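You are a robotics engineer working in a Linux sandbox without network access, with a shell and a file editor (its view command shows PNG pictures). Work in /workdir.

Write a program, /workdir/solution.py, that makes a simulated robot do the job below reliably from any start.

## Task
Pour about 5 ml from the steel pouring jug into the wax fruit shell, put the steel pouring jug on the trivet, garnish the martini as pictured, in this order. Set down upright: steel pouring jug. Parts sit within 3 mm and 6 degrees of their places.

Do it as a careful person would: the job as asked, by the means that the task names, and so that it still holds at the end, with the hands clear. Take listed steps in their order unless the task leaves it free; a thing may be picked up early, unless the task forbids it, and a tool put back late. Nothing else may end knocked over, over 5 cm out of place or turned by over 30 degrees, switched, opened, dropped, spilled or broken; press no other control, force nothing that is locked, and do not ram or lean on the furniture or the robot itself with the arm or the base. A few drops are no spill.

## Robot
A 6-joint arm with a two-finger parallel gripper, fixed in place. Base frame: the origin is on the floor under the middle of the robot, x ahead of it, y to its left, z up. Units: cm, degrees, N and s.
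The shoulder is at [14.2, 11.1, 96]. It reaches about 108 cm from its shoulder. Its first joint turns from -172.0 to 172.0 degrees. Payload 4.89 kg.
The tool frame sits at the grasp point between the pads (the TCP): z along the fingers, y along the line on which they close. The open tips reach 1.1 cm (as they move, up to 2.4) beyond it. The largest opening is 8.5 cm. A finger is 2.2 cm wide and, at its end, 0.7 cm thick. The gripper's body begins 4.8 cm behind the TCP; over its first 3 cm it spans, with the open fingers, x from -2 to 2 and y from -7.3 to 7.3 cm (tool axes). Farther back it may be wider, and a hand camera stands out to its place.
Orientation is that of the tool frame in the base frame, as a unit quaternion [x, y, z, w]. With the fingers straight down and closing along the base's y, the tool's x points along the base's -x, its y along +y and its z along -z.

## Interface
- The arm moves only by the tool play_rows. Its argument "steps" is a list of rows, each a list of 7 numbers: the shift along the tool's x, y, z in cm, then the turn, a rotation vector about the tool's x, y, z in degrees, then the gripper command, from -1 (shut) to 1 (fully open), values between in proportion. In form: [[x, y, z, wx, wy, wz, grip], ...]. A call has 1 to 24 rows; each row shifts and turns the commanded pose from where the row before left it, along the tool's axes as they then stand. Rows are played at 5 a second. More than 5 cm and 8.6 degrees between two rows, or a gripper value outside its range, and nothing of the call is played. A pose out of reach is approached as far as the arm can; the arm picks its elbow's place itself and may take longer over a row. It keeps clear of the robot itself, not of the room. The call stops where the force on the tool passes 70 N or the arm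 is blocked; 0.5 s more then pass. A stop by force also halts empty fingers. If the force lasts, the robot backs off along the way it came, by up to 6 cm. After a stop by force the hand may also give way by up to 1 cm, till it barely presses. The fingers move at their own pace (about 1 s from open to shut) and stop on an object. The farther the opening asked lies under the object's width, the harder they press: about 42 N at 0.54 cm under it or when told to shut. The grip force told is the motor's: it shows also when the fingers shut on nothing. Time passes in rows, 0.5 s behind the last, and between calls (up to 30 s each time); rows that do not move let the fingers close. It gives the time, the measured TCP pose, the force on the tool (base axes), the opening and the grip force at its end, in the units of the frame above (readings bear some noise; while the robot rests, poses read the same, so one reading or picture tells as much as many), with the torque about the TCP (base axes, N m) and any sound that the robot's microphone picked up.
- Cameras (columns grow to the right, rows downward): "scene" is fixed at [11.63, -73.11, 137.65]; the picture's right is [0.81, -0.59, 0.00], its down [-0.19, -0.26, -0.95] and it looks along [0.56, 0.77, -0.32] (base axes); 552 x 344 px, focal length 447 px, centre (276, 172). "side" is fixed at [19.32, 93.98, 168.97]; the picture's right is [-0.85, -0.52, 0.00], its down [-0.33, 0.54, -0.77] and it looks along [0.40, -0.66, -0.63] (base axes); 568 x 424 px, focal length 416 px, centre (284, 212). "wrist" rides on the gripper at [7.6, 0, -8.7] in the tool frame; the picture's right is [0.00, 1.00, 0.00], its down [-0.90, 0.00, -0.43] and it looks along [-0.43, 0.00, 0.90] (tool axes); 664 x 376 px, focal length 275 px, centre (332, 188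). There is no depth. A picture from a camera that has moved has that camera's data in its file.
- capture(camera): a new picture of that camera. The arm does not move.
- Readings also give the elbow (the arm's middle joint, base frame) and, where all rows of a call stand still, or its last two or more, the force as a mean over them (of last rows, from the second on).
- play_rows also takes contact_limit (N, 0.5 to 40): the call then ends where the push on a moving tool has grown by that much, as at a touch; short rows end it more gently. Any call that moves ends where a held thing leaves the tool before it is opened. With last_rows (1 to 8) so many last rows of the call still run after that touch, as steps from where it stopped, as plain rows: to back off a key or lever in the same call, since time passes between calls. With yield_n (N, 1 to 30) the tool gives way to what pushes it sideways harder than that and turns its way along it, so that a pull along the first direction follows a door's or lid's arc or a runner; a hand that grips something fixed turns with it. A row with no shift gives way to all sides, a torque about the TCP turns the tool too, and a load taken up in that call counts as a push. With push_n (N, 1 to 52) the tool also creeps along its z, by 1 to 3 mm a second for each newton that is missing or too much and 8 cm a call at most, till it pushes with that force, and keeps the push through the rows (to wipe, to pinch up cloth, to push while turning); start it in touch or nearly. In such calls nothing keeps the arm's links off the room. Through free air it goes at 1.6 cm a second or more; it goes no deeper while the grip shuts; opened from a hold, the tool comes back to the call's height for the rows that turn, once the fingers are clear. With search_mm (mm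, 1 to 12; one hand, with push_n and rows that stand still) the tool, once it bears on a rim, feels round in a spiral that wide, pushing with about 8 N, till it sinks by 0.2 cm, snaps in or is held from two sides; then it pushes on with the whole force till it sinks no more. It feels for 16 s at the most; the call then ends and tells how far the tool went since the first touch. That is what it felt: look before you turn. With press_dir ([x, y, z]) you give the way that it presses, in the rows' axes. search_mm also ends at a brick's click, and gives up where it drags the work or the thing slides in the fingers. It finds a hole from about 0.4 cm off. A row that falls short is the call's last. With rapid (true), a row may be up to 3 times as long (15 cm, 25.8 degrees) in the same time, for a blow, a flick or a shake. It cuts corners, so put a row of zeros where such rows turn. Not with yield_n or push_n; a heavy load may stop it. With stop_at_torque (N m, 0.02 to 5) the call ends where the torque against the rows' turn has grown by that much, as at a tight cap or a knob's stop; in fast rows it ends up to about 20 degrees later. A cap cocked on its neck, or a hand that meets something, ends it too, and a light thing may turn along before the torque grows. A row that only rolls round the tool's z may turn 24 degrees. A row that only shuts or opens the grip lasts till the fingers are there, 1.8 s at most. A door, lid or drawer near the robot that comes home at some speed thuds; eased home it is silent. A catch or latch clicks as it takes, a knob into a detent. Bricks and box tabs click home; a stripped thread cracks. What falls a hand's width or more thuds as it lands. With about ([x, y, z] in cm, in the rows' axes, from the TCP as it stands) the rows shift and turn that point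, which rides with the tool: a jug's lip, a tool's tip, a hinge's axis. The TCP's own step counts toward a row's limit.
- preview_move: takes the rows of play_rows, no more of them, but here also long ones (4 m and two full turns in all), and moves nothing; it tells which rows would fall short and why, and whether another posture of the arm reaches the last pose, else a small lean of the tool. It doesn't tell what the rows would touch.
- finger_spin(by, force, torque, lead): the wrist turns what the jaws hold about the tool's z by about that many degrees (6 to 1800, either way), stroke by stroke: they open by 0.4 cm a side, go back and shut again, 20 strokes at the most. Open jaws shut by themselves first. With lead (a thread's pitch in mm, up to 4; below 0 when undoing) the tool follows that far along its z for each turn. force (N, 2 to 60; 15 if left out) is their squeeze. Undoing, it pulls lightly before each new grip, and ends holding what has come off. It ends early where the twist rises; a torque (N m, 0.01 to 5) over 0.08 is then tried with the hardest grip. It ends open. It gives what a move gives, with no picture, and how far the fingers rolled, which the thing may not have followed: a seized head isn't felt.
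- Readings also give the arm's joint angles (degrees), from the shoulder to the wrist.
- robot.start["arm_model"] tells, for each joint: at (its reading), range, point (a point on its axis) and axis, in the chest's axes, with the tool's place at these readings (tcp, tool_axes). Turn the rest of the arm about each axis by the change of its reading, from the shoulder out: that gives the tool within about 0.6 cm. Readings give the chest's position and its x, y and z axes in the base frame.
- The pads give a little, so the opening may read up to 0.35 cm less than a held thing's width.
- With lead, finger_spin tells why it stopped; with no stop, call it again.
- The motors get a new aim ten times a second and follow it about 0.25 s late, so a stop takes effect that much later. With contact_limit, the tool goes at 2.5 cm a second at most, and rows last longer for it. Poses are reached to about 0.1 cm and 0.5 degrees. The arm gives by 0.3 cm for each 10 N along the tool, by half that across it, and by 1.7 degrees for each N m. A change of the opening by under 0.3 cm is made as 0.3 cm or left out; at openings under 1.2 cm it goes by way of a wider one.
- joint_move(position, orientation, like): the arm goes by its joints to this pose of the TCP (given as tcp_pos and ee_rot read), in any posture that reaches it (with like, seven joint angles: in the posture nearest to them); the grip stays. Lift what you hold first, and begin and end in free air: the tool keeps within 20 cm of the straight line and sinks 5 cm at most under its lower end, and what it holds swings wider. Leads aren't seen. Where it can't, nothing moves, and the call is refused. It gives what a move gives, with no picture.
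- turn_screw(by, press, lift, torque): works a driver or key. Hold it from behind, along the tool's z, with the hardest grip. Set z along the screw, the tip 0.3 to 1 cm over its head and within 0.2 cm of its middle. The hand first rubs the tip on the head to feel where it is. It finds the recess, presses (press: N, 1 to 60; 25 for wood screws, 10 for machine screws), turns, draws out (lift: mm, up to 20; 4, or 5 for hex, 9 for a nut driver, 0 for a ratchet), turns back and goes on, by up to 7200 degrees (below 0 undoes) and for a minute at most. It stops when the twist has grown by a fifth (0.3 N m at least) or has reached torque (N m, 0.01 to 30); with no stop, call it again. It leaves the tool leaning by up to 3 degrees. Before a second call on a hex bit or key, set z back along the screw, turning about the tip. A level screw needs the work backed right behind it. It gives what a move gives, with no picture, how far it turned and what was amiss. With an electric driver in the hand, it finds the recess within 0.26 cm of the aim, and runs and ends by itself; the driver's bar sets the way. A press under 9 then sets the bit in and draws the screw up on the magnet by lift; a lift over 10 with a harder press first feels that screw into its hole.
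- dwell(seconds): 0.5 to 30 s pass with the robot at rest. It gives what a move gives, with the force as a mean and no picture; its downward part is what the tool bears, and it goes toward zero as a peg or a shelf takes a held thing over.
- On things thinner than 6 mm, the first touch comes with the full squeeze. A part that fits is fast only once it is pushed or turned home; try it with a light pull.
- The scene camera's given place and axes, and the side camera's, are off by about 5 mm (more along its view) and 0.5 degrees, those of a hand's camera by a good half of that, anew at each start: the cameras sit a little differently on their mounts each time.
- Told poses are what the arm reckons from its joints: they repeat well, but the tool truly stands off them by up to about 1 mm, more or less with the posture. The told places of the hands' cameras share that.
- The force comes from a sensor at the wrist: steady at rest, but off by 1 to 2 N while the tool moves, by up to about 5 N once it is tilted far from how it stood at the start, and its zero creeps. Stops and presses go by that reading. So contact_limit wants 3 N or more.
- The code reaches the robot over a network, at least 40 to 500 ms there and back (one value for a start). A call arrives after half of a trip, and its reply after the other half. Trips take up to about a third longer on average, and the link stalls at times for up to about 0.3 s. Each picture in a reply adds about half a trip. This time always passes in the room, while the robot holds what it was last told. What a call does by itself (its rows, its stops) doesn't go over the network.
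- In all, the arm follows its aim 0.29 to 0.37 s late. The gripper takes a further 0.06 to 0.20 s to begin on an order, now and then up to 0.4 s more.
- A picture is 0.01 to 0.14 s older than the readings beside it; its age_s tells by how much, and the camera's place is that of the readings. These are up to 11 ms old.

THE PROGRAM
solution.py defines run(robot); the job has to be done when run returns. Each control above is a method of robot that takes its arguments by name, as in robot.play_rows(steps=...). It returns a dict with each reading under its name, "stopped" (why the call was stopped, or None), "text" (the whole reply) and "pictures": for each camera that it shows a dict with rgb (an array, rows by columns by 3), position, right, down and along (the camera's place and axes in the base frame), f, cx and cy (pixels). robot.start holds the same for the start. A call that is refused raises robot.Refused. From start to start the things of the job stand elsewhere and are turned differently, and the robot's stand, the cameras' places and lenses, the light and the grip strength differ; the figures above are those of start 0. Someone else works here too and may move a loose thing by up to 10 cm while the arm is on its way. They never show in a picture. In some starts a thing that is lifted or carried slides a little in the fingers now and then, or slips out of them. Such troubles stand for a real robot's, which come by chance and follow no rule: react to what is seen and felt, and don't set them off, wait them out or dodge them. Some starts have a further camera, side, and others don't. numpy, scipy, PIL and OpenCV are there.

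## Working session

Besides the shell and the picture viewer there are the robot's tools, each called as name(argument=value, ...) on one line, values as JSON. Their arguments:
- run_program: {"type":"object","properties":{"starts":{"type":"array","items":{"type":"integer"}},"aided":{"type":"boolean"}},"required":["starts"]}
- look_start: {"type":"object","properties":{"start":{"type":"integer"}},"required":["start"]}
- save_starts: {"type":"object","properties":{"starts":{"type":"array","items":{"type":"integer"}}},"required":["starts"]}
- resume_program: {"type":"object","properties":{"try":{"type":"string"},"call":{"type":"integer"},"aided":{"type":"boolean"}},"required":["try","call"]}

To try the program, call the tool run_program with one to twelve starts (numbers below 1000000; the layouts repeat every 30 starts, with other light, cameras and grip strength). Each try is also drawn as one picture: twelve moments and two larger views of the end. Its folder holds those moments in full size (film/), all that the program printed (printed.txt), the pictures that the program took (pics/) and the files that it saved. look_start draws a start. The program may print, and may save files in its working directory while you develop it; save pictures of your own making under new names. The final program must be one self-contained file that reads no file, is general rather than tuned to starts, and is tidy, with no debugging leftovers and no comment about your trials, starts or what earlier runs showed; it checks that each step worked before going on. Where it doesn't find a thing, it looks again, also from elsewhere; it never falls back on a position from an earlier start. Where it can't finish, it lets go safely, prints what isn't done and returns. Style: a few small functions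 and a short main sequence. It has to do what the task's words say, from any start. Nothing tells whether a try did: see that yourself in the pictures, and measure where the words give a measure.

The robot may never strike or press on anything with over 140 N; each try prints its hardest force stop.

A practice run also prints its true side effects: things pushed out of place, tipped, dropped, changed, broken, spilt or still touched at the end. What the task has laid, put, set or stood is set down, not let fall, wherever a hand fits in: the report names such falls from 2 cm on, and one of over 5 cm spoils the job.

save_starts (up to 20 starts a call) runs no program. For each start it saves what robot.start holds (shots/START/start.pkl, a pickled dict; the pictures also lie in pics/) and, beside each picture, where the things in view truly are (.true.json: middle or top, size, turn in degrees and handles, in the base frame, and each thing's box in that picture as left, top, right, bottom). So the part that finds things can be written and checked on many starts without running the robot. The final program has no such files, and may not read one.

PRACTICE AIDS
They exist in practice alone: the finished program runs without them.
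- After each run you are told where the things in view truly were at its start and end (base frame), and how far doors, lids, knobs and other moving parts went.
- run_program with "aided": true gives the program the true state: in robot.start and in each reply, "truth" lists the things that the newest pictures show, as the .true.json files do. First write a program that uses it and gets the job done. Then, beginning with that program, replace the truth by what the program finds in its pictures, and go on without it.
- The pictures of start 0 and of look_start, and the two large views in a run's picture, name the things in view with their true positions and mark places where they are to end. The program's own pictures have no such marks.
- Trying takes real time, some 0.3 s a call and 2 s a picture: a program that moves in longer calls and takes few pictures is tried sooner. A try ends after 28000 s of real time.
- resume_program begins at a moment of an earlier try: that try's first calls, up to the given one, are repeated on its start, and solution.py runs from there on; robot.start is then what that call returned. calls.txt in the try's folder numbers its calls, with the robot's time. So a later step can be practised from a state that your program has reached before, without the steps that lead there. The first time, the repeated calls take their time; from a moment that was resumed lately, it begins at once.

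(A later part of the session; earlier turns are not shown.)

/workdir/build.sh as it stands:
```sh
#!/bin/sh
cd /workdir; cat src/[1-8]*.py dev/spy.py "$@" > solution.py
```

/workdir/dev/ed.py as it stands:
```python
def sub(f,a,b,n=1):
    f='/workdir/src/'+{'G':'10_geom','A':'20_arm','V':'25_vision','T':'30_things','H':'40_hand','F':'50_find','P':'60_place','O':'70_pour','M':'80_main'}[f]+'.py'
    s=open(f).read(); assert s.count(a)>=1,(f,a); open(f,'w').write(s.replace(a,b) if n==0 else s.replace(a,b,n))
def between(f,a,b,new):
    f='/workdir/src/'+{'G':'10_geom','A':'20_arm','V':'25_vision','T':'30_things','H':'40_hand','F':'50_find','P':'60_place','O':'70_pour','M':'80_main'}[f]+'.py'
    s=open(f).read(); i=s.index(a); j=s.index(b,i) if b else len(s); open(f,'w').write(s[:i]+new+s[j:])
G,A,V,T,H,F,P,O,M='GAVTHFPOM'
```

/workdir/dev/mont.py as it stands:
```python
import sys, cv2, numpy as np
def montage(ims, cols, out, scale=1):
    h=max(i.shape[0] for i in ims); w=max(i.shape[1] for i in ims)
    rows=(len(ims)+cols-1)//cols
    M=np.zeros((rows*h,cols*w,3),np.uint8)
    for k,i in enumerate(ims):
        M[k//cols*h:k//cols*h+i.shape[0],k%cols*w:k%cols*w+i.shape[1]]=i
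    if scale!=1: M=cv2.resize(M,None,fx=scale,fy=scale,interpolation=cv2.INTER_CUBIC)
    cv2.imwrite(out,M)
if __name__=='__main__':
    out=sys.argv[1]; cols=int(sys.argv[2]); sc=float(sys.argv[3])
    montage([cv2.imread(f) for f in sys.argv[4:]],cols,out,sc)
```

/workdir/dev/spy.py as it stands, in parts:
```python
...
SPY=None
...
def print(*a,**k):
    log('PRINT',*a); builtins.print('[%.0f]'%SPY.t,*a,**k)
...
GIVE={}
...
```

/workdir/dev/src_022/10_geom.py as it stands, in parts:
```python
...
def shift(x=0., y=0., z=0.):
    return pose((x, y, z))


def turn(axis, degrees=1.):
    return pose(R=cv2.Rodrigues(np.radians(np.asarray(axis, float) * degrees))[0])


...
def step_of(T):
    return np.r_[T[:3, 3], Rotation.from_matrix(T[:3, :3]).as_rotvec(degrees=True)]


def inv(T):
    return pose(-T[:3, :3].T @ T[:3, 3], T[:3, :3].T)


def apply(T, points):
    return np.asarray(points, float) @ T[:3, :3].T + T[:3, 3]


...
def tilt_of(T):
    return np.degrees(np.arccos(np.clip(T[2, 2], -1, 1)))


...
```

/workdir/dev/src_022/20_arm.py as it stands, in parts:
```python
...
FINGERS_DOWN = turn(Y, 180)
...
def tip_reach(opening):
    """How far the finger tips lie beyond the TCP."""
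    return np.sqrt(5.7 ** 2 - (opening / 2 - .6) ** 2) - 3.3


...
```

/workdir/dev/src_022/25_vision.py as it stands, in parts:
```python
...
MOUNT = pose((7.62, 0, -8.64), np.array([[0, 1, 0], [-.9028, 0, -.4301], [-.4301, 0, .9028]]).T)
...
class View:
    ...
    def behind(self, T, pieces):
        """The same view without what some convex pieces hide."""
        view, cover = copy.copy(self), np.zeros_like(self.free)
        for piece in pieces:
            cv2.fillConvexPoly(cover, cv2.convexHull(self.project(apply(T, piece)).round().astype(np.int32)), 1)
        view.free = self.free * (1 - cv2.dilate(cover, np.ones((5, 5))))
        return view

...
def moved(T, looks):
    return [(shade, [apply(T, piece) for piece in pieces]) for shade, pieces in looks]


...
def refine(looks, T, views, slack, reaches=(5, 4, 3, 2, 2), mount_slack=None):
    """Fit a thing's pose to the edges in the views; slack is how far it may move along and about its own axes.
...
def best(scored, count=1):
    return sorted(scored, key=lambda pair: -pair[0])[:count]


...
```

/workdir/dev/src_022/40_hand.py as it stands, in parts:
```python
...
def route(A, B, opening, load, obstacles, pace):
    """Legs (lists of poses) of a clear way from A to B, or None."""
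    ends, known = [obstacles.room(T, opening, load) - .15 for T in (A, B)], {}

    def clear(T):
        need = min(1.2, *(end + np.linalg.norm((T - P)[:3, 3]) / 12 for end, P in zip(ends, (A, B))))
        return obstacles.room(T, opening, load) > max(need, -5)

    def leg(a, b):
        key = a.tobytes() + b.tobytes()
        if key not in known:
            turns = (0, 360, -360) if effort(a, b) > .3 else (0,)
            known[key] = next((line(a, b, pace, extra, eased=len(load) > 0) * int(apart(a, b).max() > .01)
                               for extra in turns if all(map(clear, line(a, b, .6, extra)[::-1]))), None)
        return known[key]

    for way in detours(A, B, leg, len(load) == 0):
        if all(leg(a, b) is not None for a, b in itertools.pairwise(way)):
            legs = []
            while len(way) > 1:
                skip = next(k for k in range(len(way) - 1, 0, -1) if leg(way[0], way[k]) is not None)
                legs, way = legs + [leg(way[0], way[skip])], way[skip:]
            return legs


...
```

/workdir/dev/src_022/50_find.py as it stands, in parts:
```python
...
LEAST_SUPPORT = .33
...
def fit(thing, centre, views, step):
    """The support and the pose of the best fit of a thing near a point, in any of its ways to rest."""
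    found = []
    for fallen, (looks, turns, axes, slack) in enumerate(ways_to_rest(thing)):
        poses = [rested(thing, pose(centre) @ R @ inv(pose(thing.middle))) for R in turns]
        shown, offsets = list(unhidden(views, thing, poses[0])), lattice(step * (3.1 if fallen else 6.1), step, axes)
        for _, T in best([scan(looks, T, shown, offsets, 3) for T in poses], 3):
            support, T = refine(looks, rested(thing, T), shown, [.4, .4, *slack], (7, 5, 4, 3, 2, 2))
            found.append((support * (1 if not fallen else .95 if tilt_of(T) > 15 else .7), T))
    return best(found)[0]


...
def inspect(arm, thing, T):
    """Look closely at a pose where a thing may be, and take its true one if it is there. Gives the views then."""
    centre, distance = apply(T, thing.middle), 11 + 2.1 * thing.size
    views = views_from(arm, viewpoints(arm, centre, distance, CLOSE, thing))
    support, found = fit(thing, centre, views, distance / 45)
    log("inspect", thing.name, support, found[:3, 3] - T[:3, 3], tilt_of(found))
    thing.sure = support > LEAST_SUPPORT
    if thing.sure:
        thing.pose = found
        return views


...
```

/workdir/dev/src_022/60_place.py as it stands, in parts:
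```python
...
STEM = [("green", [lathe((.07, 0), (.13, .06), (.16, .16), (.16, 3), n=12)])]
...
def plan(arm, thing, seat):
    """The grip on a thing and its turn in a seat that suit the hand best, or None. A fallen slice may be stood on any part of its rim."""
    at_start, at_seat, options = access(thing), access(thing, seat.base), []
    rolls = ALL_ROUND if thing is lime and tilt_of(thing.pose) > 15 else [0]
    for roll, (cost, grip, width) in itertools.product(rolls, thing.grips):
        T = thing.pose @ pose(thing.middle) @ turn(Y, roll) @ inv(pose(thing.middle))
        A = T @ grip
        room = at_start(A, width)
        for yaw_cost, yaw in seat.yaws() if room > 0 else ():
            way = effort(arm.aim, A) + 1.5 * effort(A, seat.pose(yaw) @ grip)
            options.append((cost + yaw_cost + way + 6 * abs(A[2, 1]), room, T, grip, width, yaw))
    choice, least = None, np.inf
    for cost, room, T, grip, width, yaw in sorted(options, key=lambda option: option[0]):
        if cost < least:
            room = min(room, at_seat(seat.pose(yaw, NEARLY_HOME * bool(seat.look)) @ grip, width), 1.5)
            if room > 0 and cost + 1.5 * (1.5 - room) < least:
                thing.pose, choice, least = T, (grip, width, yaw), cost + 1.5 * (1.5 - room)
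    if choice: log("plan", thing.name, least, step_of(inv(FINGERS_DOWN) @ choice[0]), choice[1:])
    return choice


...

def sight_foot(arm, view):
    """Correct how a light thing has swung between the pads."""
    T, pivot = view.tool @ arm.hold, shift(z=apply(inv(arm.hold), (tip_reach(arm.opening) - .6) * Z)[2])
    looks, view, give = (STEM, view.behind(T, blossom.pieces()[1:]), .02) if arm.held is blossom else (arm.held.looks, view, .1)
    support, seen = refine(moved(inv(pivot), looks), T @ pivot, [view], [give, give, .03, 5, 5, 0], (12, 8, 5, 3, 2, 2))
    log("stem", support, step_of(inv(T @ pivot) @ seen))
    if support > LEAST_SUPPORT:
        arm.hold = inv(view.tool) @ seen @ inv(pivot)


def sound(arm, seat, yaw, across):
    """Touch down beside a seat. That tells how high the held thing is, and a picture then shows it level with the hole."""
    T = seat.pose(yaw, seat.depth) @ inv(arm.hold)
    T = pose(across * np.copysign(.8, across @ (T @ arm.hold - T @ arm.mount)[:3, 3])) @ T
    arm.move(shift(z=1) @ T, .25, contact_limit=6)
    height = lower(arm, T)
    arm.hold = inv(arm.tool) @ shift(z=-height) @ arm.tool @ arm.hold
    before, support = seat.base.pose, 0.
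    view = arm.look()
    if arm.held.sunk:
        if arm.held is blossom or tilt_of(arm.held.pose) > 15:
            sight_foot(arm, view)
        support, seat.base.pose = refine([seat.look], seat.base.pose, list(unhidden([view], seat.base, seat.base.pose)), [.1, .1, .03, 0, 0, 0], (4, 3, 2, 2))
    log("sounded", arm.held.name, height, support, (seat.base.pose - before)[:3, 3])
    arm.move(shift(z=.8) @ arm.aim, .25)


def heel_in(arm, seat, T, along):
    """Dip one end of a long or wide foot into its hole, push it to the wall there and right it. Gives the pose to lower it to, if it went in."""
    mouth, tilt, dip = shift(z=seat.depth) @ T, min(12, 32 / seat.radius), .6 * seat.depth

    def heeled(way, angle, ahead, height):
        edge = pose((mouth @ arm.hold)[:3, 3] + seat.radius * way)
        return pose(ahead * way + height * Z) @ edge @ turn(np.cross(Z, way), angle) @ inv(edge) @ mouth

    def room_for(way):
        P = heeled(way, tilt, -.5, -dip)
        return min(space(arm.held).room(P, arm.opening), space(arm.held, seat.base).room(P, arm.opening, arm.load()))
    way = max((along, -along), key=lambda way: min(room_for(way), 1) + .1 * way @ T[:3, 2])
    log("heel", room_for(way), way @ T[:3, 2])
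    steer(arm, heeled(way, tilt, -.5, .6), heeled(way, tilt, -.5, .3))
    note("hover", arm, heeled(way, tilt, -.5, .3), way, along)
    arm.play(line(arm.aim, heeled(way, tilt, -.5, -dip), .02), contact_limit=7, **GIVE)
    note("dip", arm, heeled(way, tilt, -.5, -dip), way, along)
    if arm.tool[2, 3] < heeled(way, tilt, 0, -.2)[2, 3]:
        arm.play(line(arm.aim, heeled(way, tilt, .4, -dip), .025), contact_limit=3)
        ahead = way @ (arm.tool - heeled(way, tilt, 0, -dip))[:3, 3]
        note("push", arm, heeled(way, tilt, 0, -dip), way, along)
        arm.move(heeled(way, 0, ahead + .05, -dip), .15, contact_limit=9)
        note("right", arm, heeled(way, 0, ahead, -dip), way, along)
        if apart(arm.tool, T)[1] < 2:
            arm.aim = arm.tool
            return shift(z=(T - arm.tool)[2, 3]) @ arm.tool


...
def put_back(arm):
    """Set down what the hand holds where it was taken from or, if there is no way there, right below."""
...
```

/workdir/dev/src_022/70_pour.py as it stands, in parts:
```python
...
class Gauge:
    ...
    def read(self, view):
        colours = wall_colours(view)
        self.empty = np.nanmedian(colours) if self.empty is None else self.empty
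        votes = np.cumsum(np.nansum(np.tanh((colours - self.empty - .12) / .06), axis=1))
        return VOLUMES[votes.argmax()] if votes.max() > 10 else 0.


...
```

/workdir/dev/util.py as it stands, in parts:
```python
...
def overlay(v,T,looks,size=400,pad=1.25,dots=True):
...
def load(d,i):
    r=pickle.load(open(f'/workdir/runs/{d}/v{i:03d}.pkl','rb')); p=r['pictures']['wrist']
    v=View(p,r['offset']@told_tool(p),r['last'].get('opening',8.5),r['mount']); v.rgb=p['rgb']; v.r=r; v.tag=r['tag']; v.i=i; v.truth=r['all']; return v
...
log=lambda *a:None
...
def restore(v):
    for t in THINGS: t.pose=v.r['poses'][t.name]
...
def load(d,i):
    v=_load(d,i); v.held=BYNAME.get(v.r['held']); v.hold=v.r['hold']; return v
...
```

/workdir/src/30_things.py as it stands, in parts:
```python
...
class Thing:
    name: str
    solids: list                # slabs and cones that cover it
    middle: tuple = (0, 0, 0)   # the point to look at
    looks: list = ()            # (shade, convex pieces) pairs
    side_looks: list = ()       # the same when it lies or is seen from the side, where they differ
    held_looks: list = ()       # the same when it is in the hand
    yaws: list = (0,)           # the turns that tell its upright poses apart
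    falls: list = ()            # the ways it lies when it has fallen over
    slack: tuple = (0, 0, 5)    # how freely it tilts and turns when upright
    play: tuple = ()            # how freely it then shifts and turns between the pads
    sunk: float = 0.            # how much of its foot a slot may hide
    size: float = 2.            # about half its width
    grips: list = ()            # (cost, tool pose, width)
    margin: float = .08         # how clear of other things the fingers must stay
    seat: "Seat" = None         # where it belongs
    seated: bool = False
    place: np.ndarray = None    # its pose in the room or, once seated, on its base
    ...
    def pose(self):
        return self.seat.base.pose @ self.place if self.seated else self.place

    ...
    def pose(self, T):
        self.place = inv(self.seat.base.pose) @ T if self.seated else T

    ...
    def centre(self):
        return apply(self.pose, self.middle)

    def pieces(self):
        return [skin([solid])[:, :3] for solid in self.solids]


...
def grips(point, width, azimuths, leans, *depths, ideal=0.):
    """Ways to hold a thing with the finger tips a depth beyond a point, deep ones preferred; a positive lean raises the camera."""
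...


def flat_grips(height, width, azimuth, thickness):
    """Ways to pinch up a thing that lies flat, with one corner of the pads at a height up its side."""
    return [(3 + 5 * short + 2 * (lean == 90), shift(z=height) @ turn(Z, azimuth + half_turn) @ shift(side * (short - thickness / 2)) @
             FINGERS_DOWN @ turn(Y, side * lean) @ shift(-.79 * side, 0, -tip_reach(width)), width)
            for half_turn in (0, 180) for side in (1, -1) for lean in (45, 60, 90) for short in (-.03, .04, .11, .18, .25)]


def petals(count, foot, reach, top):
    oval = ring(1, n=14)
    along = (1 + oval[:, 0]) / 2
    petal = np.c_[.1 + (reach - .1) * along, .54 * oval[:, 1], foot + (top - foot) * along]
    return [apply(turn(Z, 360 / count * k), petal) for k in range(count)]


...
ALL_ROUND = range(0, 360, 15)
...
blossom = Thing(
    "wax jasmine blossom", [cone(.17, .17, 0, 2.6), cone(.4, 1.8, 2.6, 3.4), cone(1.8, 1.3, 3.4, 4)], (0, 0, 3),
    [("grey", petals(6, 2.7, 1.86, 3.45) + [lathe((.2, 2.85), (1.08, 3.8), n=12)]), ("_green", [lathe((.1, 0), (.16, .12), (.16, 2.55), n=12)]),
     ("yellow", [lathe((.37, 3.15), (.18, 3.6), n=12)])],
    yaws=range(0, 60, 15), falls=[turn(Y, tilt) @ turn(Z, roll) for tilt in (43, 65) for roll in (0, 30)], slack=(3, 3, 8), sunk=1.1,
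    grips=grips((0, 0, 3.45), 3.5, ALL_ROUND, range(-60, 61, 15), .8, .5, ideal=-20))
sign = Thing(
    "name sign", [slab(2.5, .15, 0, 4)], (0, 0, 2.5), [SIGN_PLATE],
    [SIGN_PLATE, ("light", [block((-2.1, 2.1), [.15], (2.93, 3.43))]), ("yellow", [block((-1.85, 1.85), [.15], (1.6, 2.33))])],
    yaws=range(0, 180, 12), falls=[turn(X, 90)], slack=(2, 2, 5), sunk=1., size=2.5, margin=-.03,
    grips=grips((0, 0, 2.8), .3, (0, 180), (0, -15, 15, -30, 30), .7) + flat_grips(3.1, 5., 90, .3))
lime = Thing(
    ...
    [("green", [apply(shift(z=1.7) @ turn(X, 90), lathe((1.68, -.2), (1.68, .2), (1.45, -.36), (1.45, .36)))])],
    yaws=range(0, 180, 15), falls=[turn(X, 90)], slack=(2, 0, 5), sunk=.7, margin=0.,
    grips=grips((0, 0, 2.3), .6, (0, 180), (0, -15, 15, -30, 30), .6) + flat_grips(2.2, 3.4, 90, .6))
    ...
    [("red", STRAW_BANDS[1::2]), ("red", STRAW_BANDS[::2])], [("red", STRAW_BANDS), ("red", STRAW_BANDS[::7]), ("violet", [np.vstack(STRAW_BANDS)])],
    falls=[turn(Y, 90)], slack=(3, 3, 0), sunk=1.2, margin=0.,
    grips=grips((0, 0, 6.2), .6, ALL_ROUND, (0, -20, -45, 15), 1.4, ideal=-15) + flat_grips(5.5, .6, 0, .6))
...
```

View /workdir/dev/m.png

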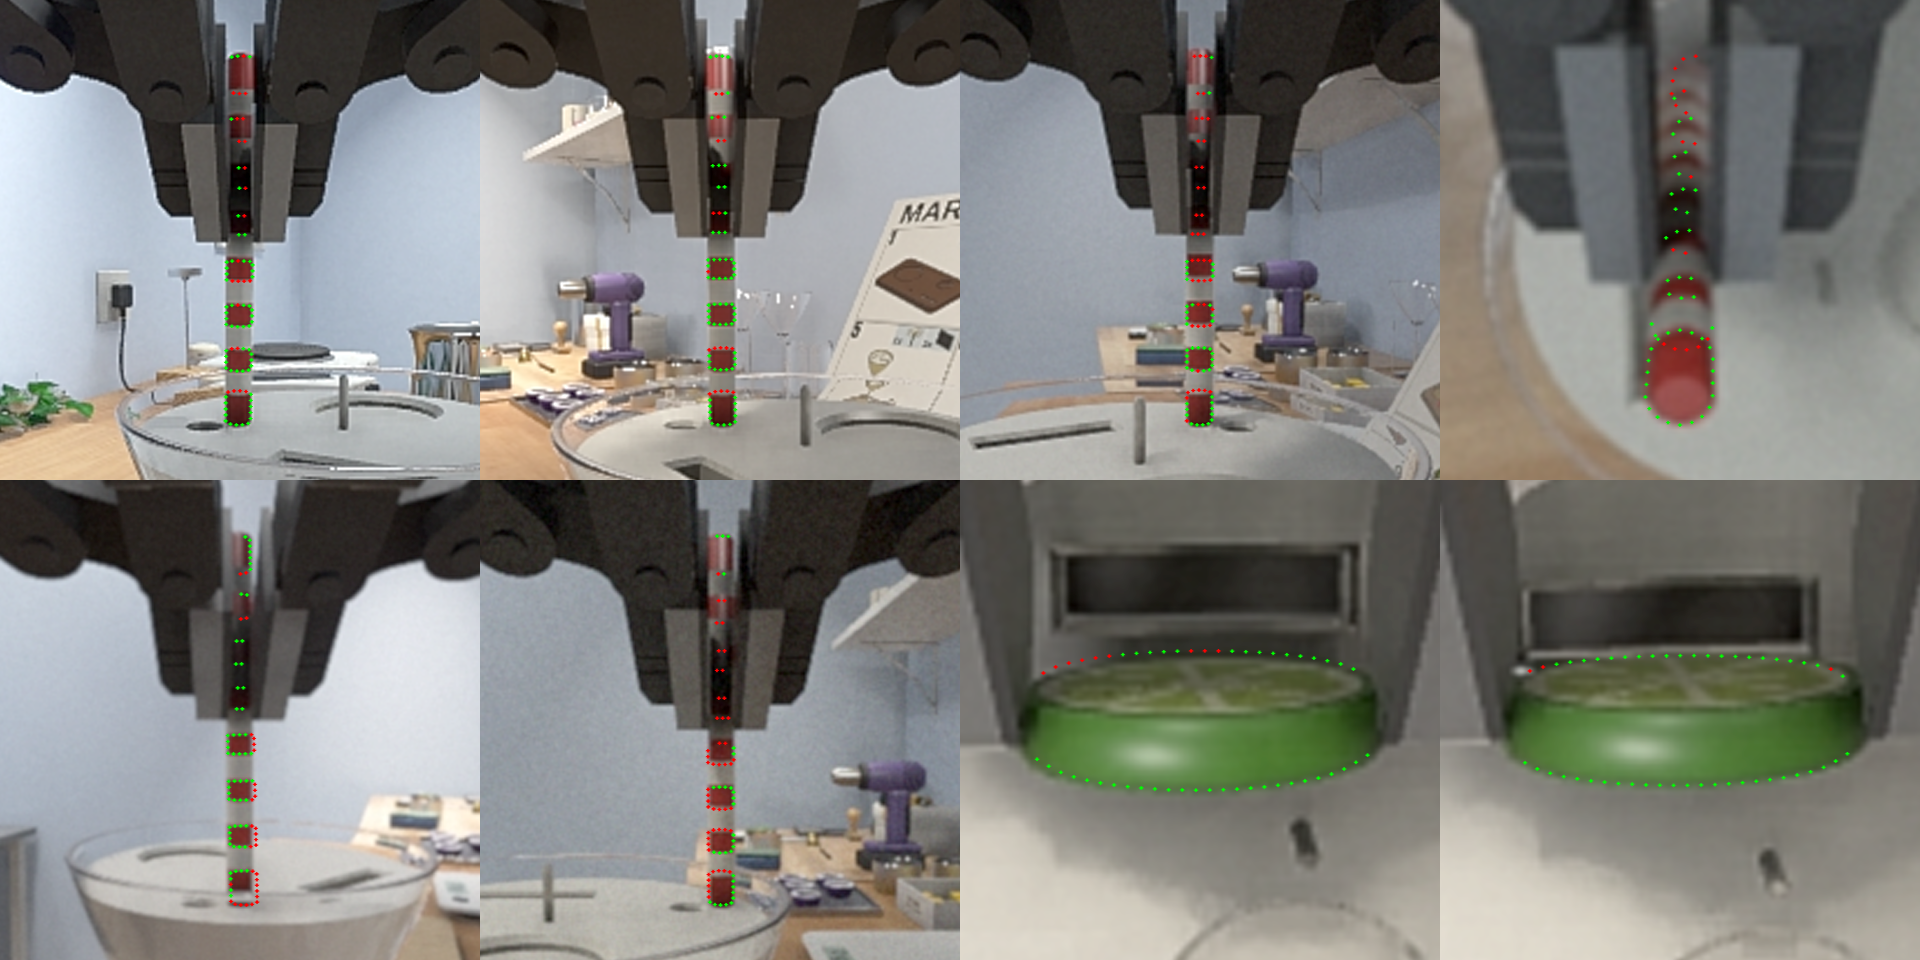

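```bash
cd /workdir && cat > dev/t.py <<'E'
exec(open('dev/ed.py').read())
between(T,'def flat_grips(','def petals(','''def flat_grips(height, width, azimuth, thickness, leans=(45, 60)):
    """Ways to pinch up a thing that lies flat, with one corner of the pads at a height up its side."""
    return [(3 + 5 * short + 2 * (lean == 90), shift(z=height) @ turn(Z, azimuth + half_turn) @ shift(side * (short - thickness / 2)) @
             FINGERS_DOWN @ turn(Y, side * lean) @ shift(-.79 * side, 0, -tip_reach(width)), width)
            for half_turn in (0, 180) for side in (1, -1) for lean in leans for short in (-.03, .04, .11, .18, .25)]


''')
sub(T,'flat_grips(3.1, 5., 90, .3))','flat_grips(3.1, 5., 90, .3, (45, 60, 90)))')
sub(T,'''    slack: tuple = (0, 0, 5) ''','''    rolls: list = (0,)          # the turns about its y that leave it the same
    slack: tuple = (0, 0, 5) ''')
sub(T,'''falls=[turn(X, 90)], slack=(2, 0, 5)''','''falls=[turn(X, 90)], rolls=ALL_ROUND, slack=(2, 0, 5)''')
sub(T,'''falls=[turn(Y, 90)], slack=(3, 3, 0)''','''falls=[turn(Y, 90)], rolls=(0, 180), slack=(3, 3, 0)''')
sub(P,'''or None. A fallen slice may be stood on any part of its rim."""''','''or None."""''')
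sub(P,'''    rolls = ALL_ROUND if thing is lime and tilt_of(thing.pose) > 15 else [0]
    for roll, (cost, grip, width) in itertools.product(rolls, thing.grips):''','''    for roll, (cost, grip, width) in itertools.product(thing.rolls if tilt_of(thing.pose) > 15 else [0], thing.grips):''')
between(P,'def sight_foot(','def sound(','''def sight_foot(arm, view):
    """Correct how the blossom, or a sign held by its edges, has swung between the pads."""
    T, pivot = view.tool @ arm.hold, shift(z=apply(inv(arm.hold), (tip_reach(arm.opening) - .6) * Z)[2])
    looks, view, reach = (STEM, view.behind(T, blossom.pieces()[1:]), 12) if arm.held is blossom else (arm.held.looks, view, 8)
    support, seen = refine(moved(inv(pivot), looks), T @ pivot, [view], [.02, .02, .03, 5, 5, 0], (reach, 8, 5, 3, 2, 2))
    log("stem", support, step_of(inv(T @ pivot) @ seen))
    if support > LEAST_SUPPORT:
        arm.hold = inv(view.tool) @ seen @ inv(pivot)


''')
sub(P,'''        if arm.held is blossom or tilt_of(arm.held.pose) > 15:
            sight_foot''','''        if arm.held is blossom or arm.opening > 4:
            sight_foot''')
sub(F,'''for T in poses], 3):
            support, T = refine(looks, rested''','''for T in poses], 3 + 2 * fallen):
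            support, T = refine(looks, rested''')
E
python dev/t.py; cat > dev/k5.py <<'E'
exec(open('dev/util.py').read())
for d,i,th in [(16,100,sign),(16,93,sign),(21,163,lime),(23,144,straw)]:
    V=[load(f'022_start{d}',k) for k in (i-2,i-1,i)]; v=V[-1]; restore(v); t=v.truth[th.name]
    s,T=fit(th,th.centre(),V,.36); print(d,t,s,apply(T,th.middle),T[:3,2],'was',th.pose[:3,2])
for c,g,w in sign.grips[10::5]: print(c,step_of(inv(FINGERS_DOWN)@g).round(1),apply(g,MOUNT[:3,3]).round(1))
E
python dev/k5.py
```

```text
16 {'name': 'name sign', 'centre': [55.3, 61.9, 91.2], 'size': [5.0, 0.3, 4.0], 'yaw': -18.0, 'tilt': 111, 'foot_top_z': [90.0, 92.3]} 0.5233460404603062 [55.116 61.516 91.371] [-0.328 -0.865  0.381] was [0. 0. 1.]
16 {'name': 'name sign', 'centre': [59.3, 59.2, 91.5], 'size': [5.0, 0.3, 4.0], 'yaw': -38.0, 'tilt': 90, 'foot_top_z': [91.4, 91.7]} 0.16102679567628128 [54.703 56.996 92.901] [-0.002  0.005  1.   ] was [0. 0. 1.]
21 {'name': 'wax lime slice', 'centre': [59.7, 7.7, 91.5], 'size': [0.6, 3.4, 3.4], 'yaw': -101.0, 'tilt': 41, 'foot_top_z': [89.6, 93.3]} 0.34054029759657806 [59.936  7.929 90.846] [ 0.054 -0.966 -0.252] was [ 0.006 -0.001  1.   ]
23 {'name': 'striped wax straw', 'centre': [53.8, 47.9, 91.7], 'size': [0.6, 0.6, 8.0], 'yaw': 170.0, 'tilt': 111, 'foot_top_z': [89.9, 93.4]} 0.6686390352782239 [53.985 47.771 91.739] [-0.088 -0.926 -0.366] was [-0.088 -0.929 -0.359]
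2.85 [ -0.    1.8  -4.   35.2  35.2 -84.9] [ 0.   2.6 15.5]
2.85 [ -0.    2.   -3.5  46.7  46.7 -80.9] [ 0.   5.7 14.4]
4.85 [ -0.    1.9  -2.3  69.3  69.3 -69.3] [ 0.  10.5  9.9]
2.85 [ -0.   -1.8  -4.  -35.2 -35.2 -84.9] [ -0.  -13.3   4.7]
2.85 [ -0.   -2.   -3.5 -46.7 -46.7 -80.9] [ -0.  -13.3   1.2]
4.85 [ -0.   -1.9  -2.3 -69.3 -69.3 -69.3] [ -0.  -10.5  -5.3]
2.85 [ -0.   -1.8  -4.  -35.2  35.2  84.9] [-0.  -2.6 15.5]
2.85 [ -0.   -2.   -3.5 -46.7  46.7  80.9] [-0.  -5.7 14.4]
4.85 [  0.   -1.9  -2.3 -69.3  69.3  69.3] [ -0.  -10.5   9.9]
2.85 [ -0.    1.8  -4.   35.2 -35.2  84.9] [ 0.  13.3  4.7]
2.85 [ -0.    2.   -3.5  46.7 -46.7  80.9] [ 0.  13.3  1.2]
4.85 [ -0.    1.9  -2.3  69.3 -69.3  69.3] [ 0.  10.5 -5.3]
```

```bash
cd /workdir && cat > dev/k5.py <<'E'
exec(open('dev/util.py').read())
ims=[]
for d,i,th in [(16,100,sign)]:
    V=[load(f'022_start{d}',k) for k in (i-2,i-1,i)]; v=V[-1]; restore(v); t=v.truth[th.name]
    s,T=fit(th,th.centre(),V,.36); print(d,t,s,apply(T,th.middle),T[:3,2],'was',th.centre())
    F=T@shift(z=2)@turn(Y,180)@shift(z=-2); s2,F=refine(th.side_looks,F,V,[.4,.4,.4,6,6,8]); print(s2)
    s,T2=fit(th,apply(T,th.middle),V,.36); print(s,T2[:3,2])
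    for v in V: ims.append(overlay(v,T,th.side_looks,330,1.5))
    for v in V: ims.append(overlay(v,F,th.side_looks,330,1.5))
montage(ims,6,'dev/m.png')
E
python dev/k5.py
```

```text
16 {'name': 'name sign', 'centre': [55.3, 61.9, 91.2], 'size': [5.0, 0.3, 4.0], 'yaw': -18.0, 'tilt': 111, 'foot_top_z': [90.0, 92.3]} 0.5233460404603062 [55.116 61.516 91.371] [-0.328 -0.865  0.381] was [54.08 60.92 92.5 ]
0.8153971131050487
0.7869283917139499 [ 0.327  0.865 -0.381]
```

View /workdir/dev/m.png

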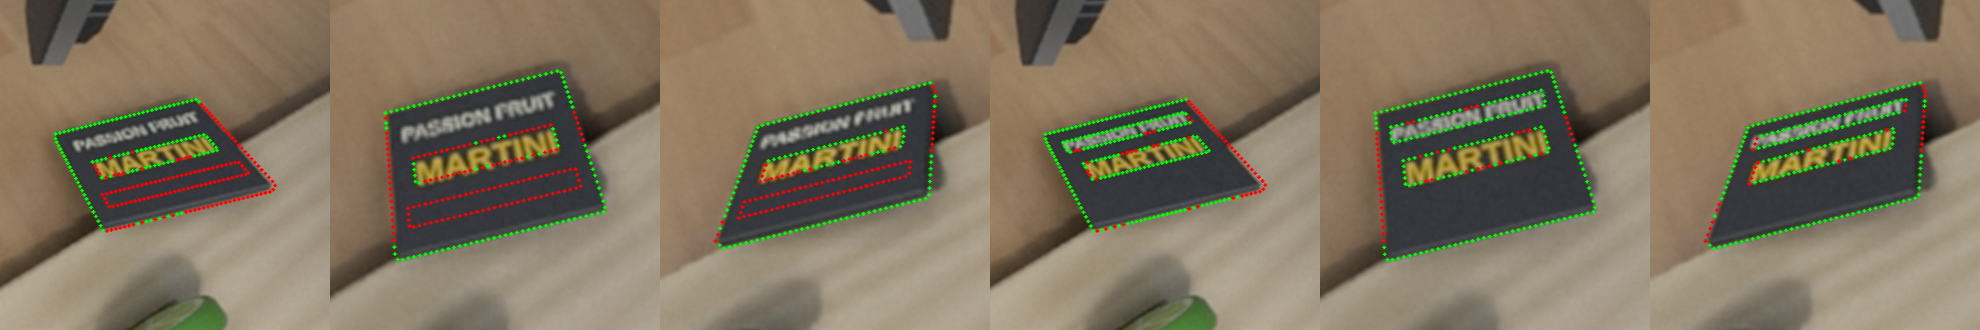

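```bash
cd /workdir && cat > dev/t.py <<'E'
exec(open('dev/ed.py').read())
sub(F,'3 + 2 * fallen):','3):')
sub(F,'''    support, found = fit(thing, centre, views, distance / 45)
''','''    support, found = fit(thing, centre, views, distance / 45)
    if tilt_of(found) > 15:
        support, found = best([(support, found), fit(thing, apply(found, thing.middle), views, distance / 45)])[0]
''')
sub(P,', contact_limit=7, **GIVE)',', contact_limit=7)')
E
python dev/t.py
cat > dev/extra.py <<'E'


def attempt(arm, step, *arguments):
    log('STEP',step.__name__,*[a.name for a in arguments if hasattr(a,'name')])
    for _ in range(3):
        if SPY.t>LIMIT: return False
        try:
            step(arm, *arguments)
            return True
        except (Trouble, arm.robot.Refused) as trouble:
            print(trouble)
            put_back(arm)
    return step not in (survey,calibrate) and not (arguments and arguments[0] is martini)
LIMIT=1100
E
./build.sh dev/extra.py; cp -r src dev/src_023; time OMP_NUM_THREADS=1 python dev/mock2.py 6 2>&1 | tail -12
```

```text
start 6 t 527 pics 170 cpu 16 !Done.
real	0m17.677s
user	0m17.446s
sys	0m0.178s
```

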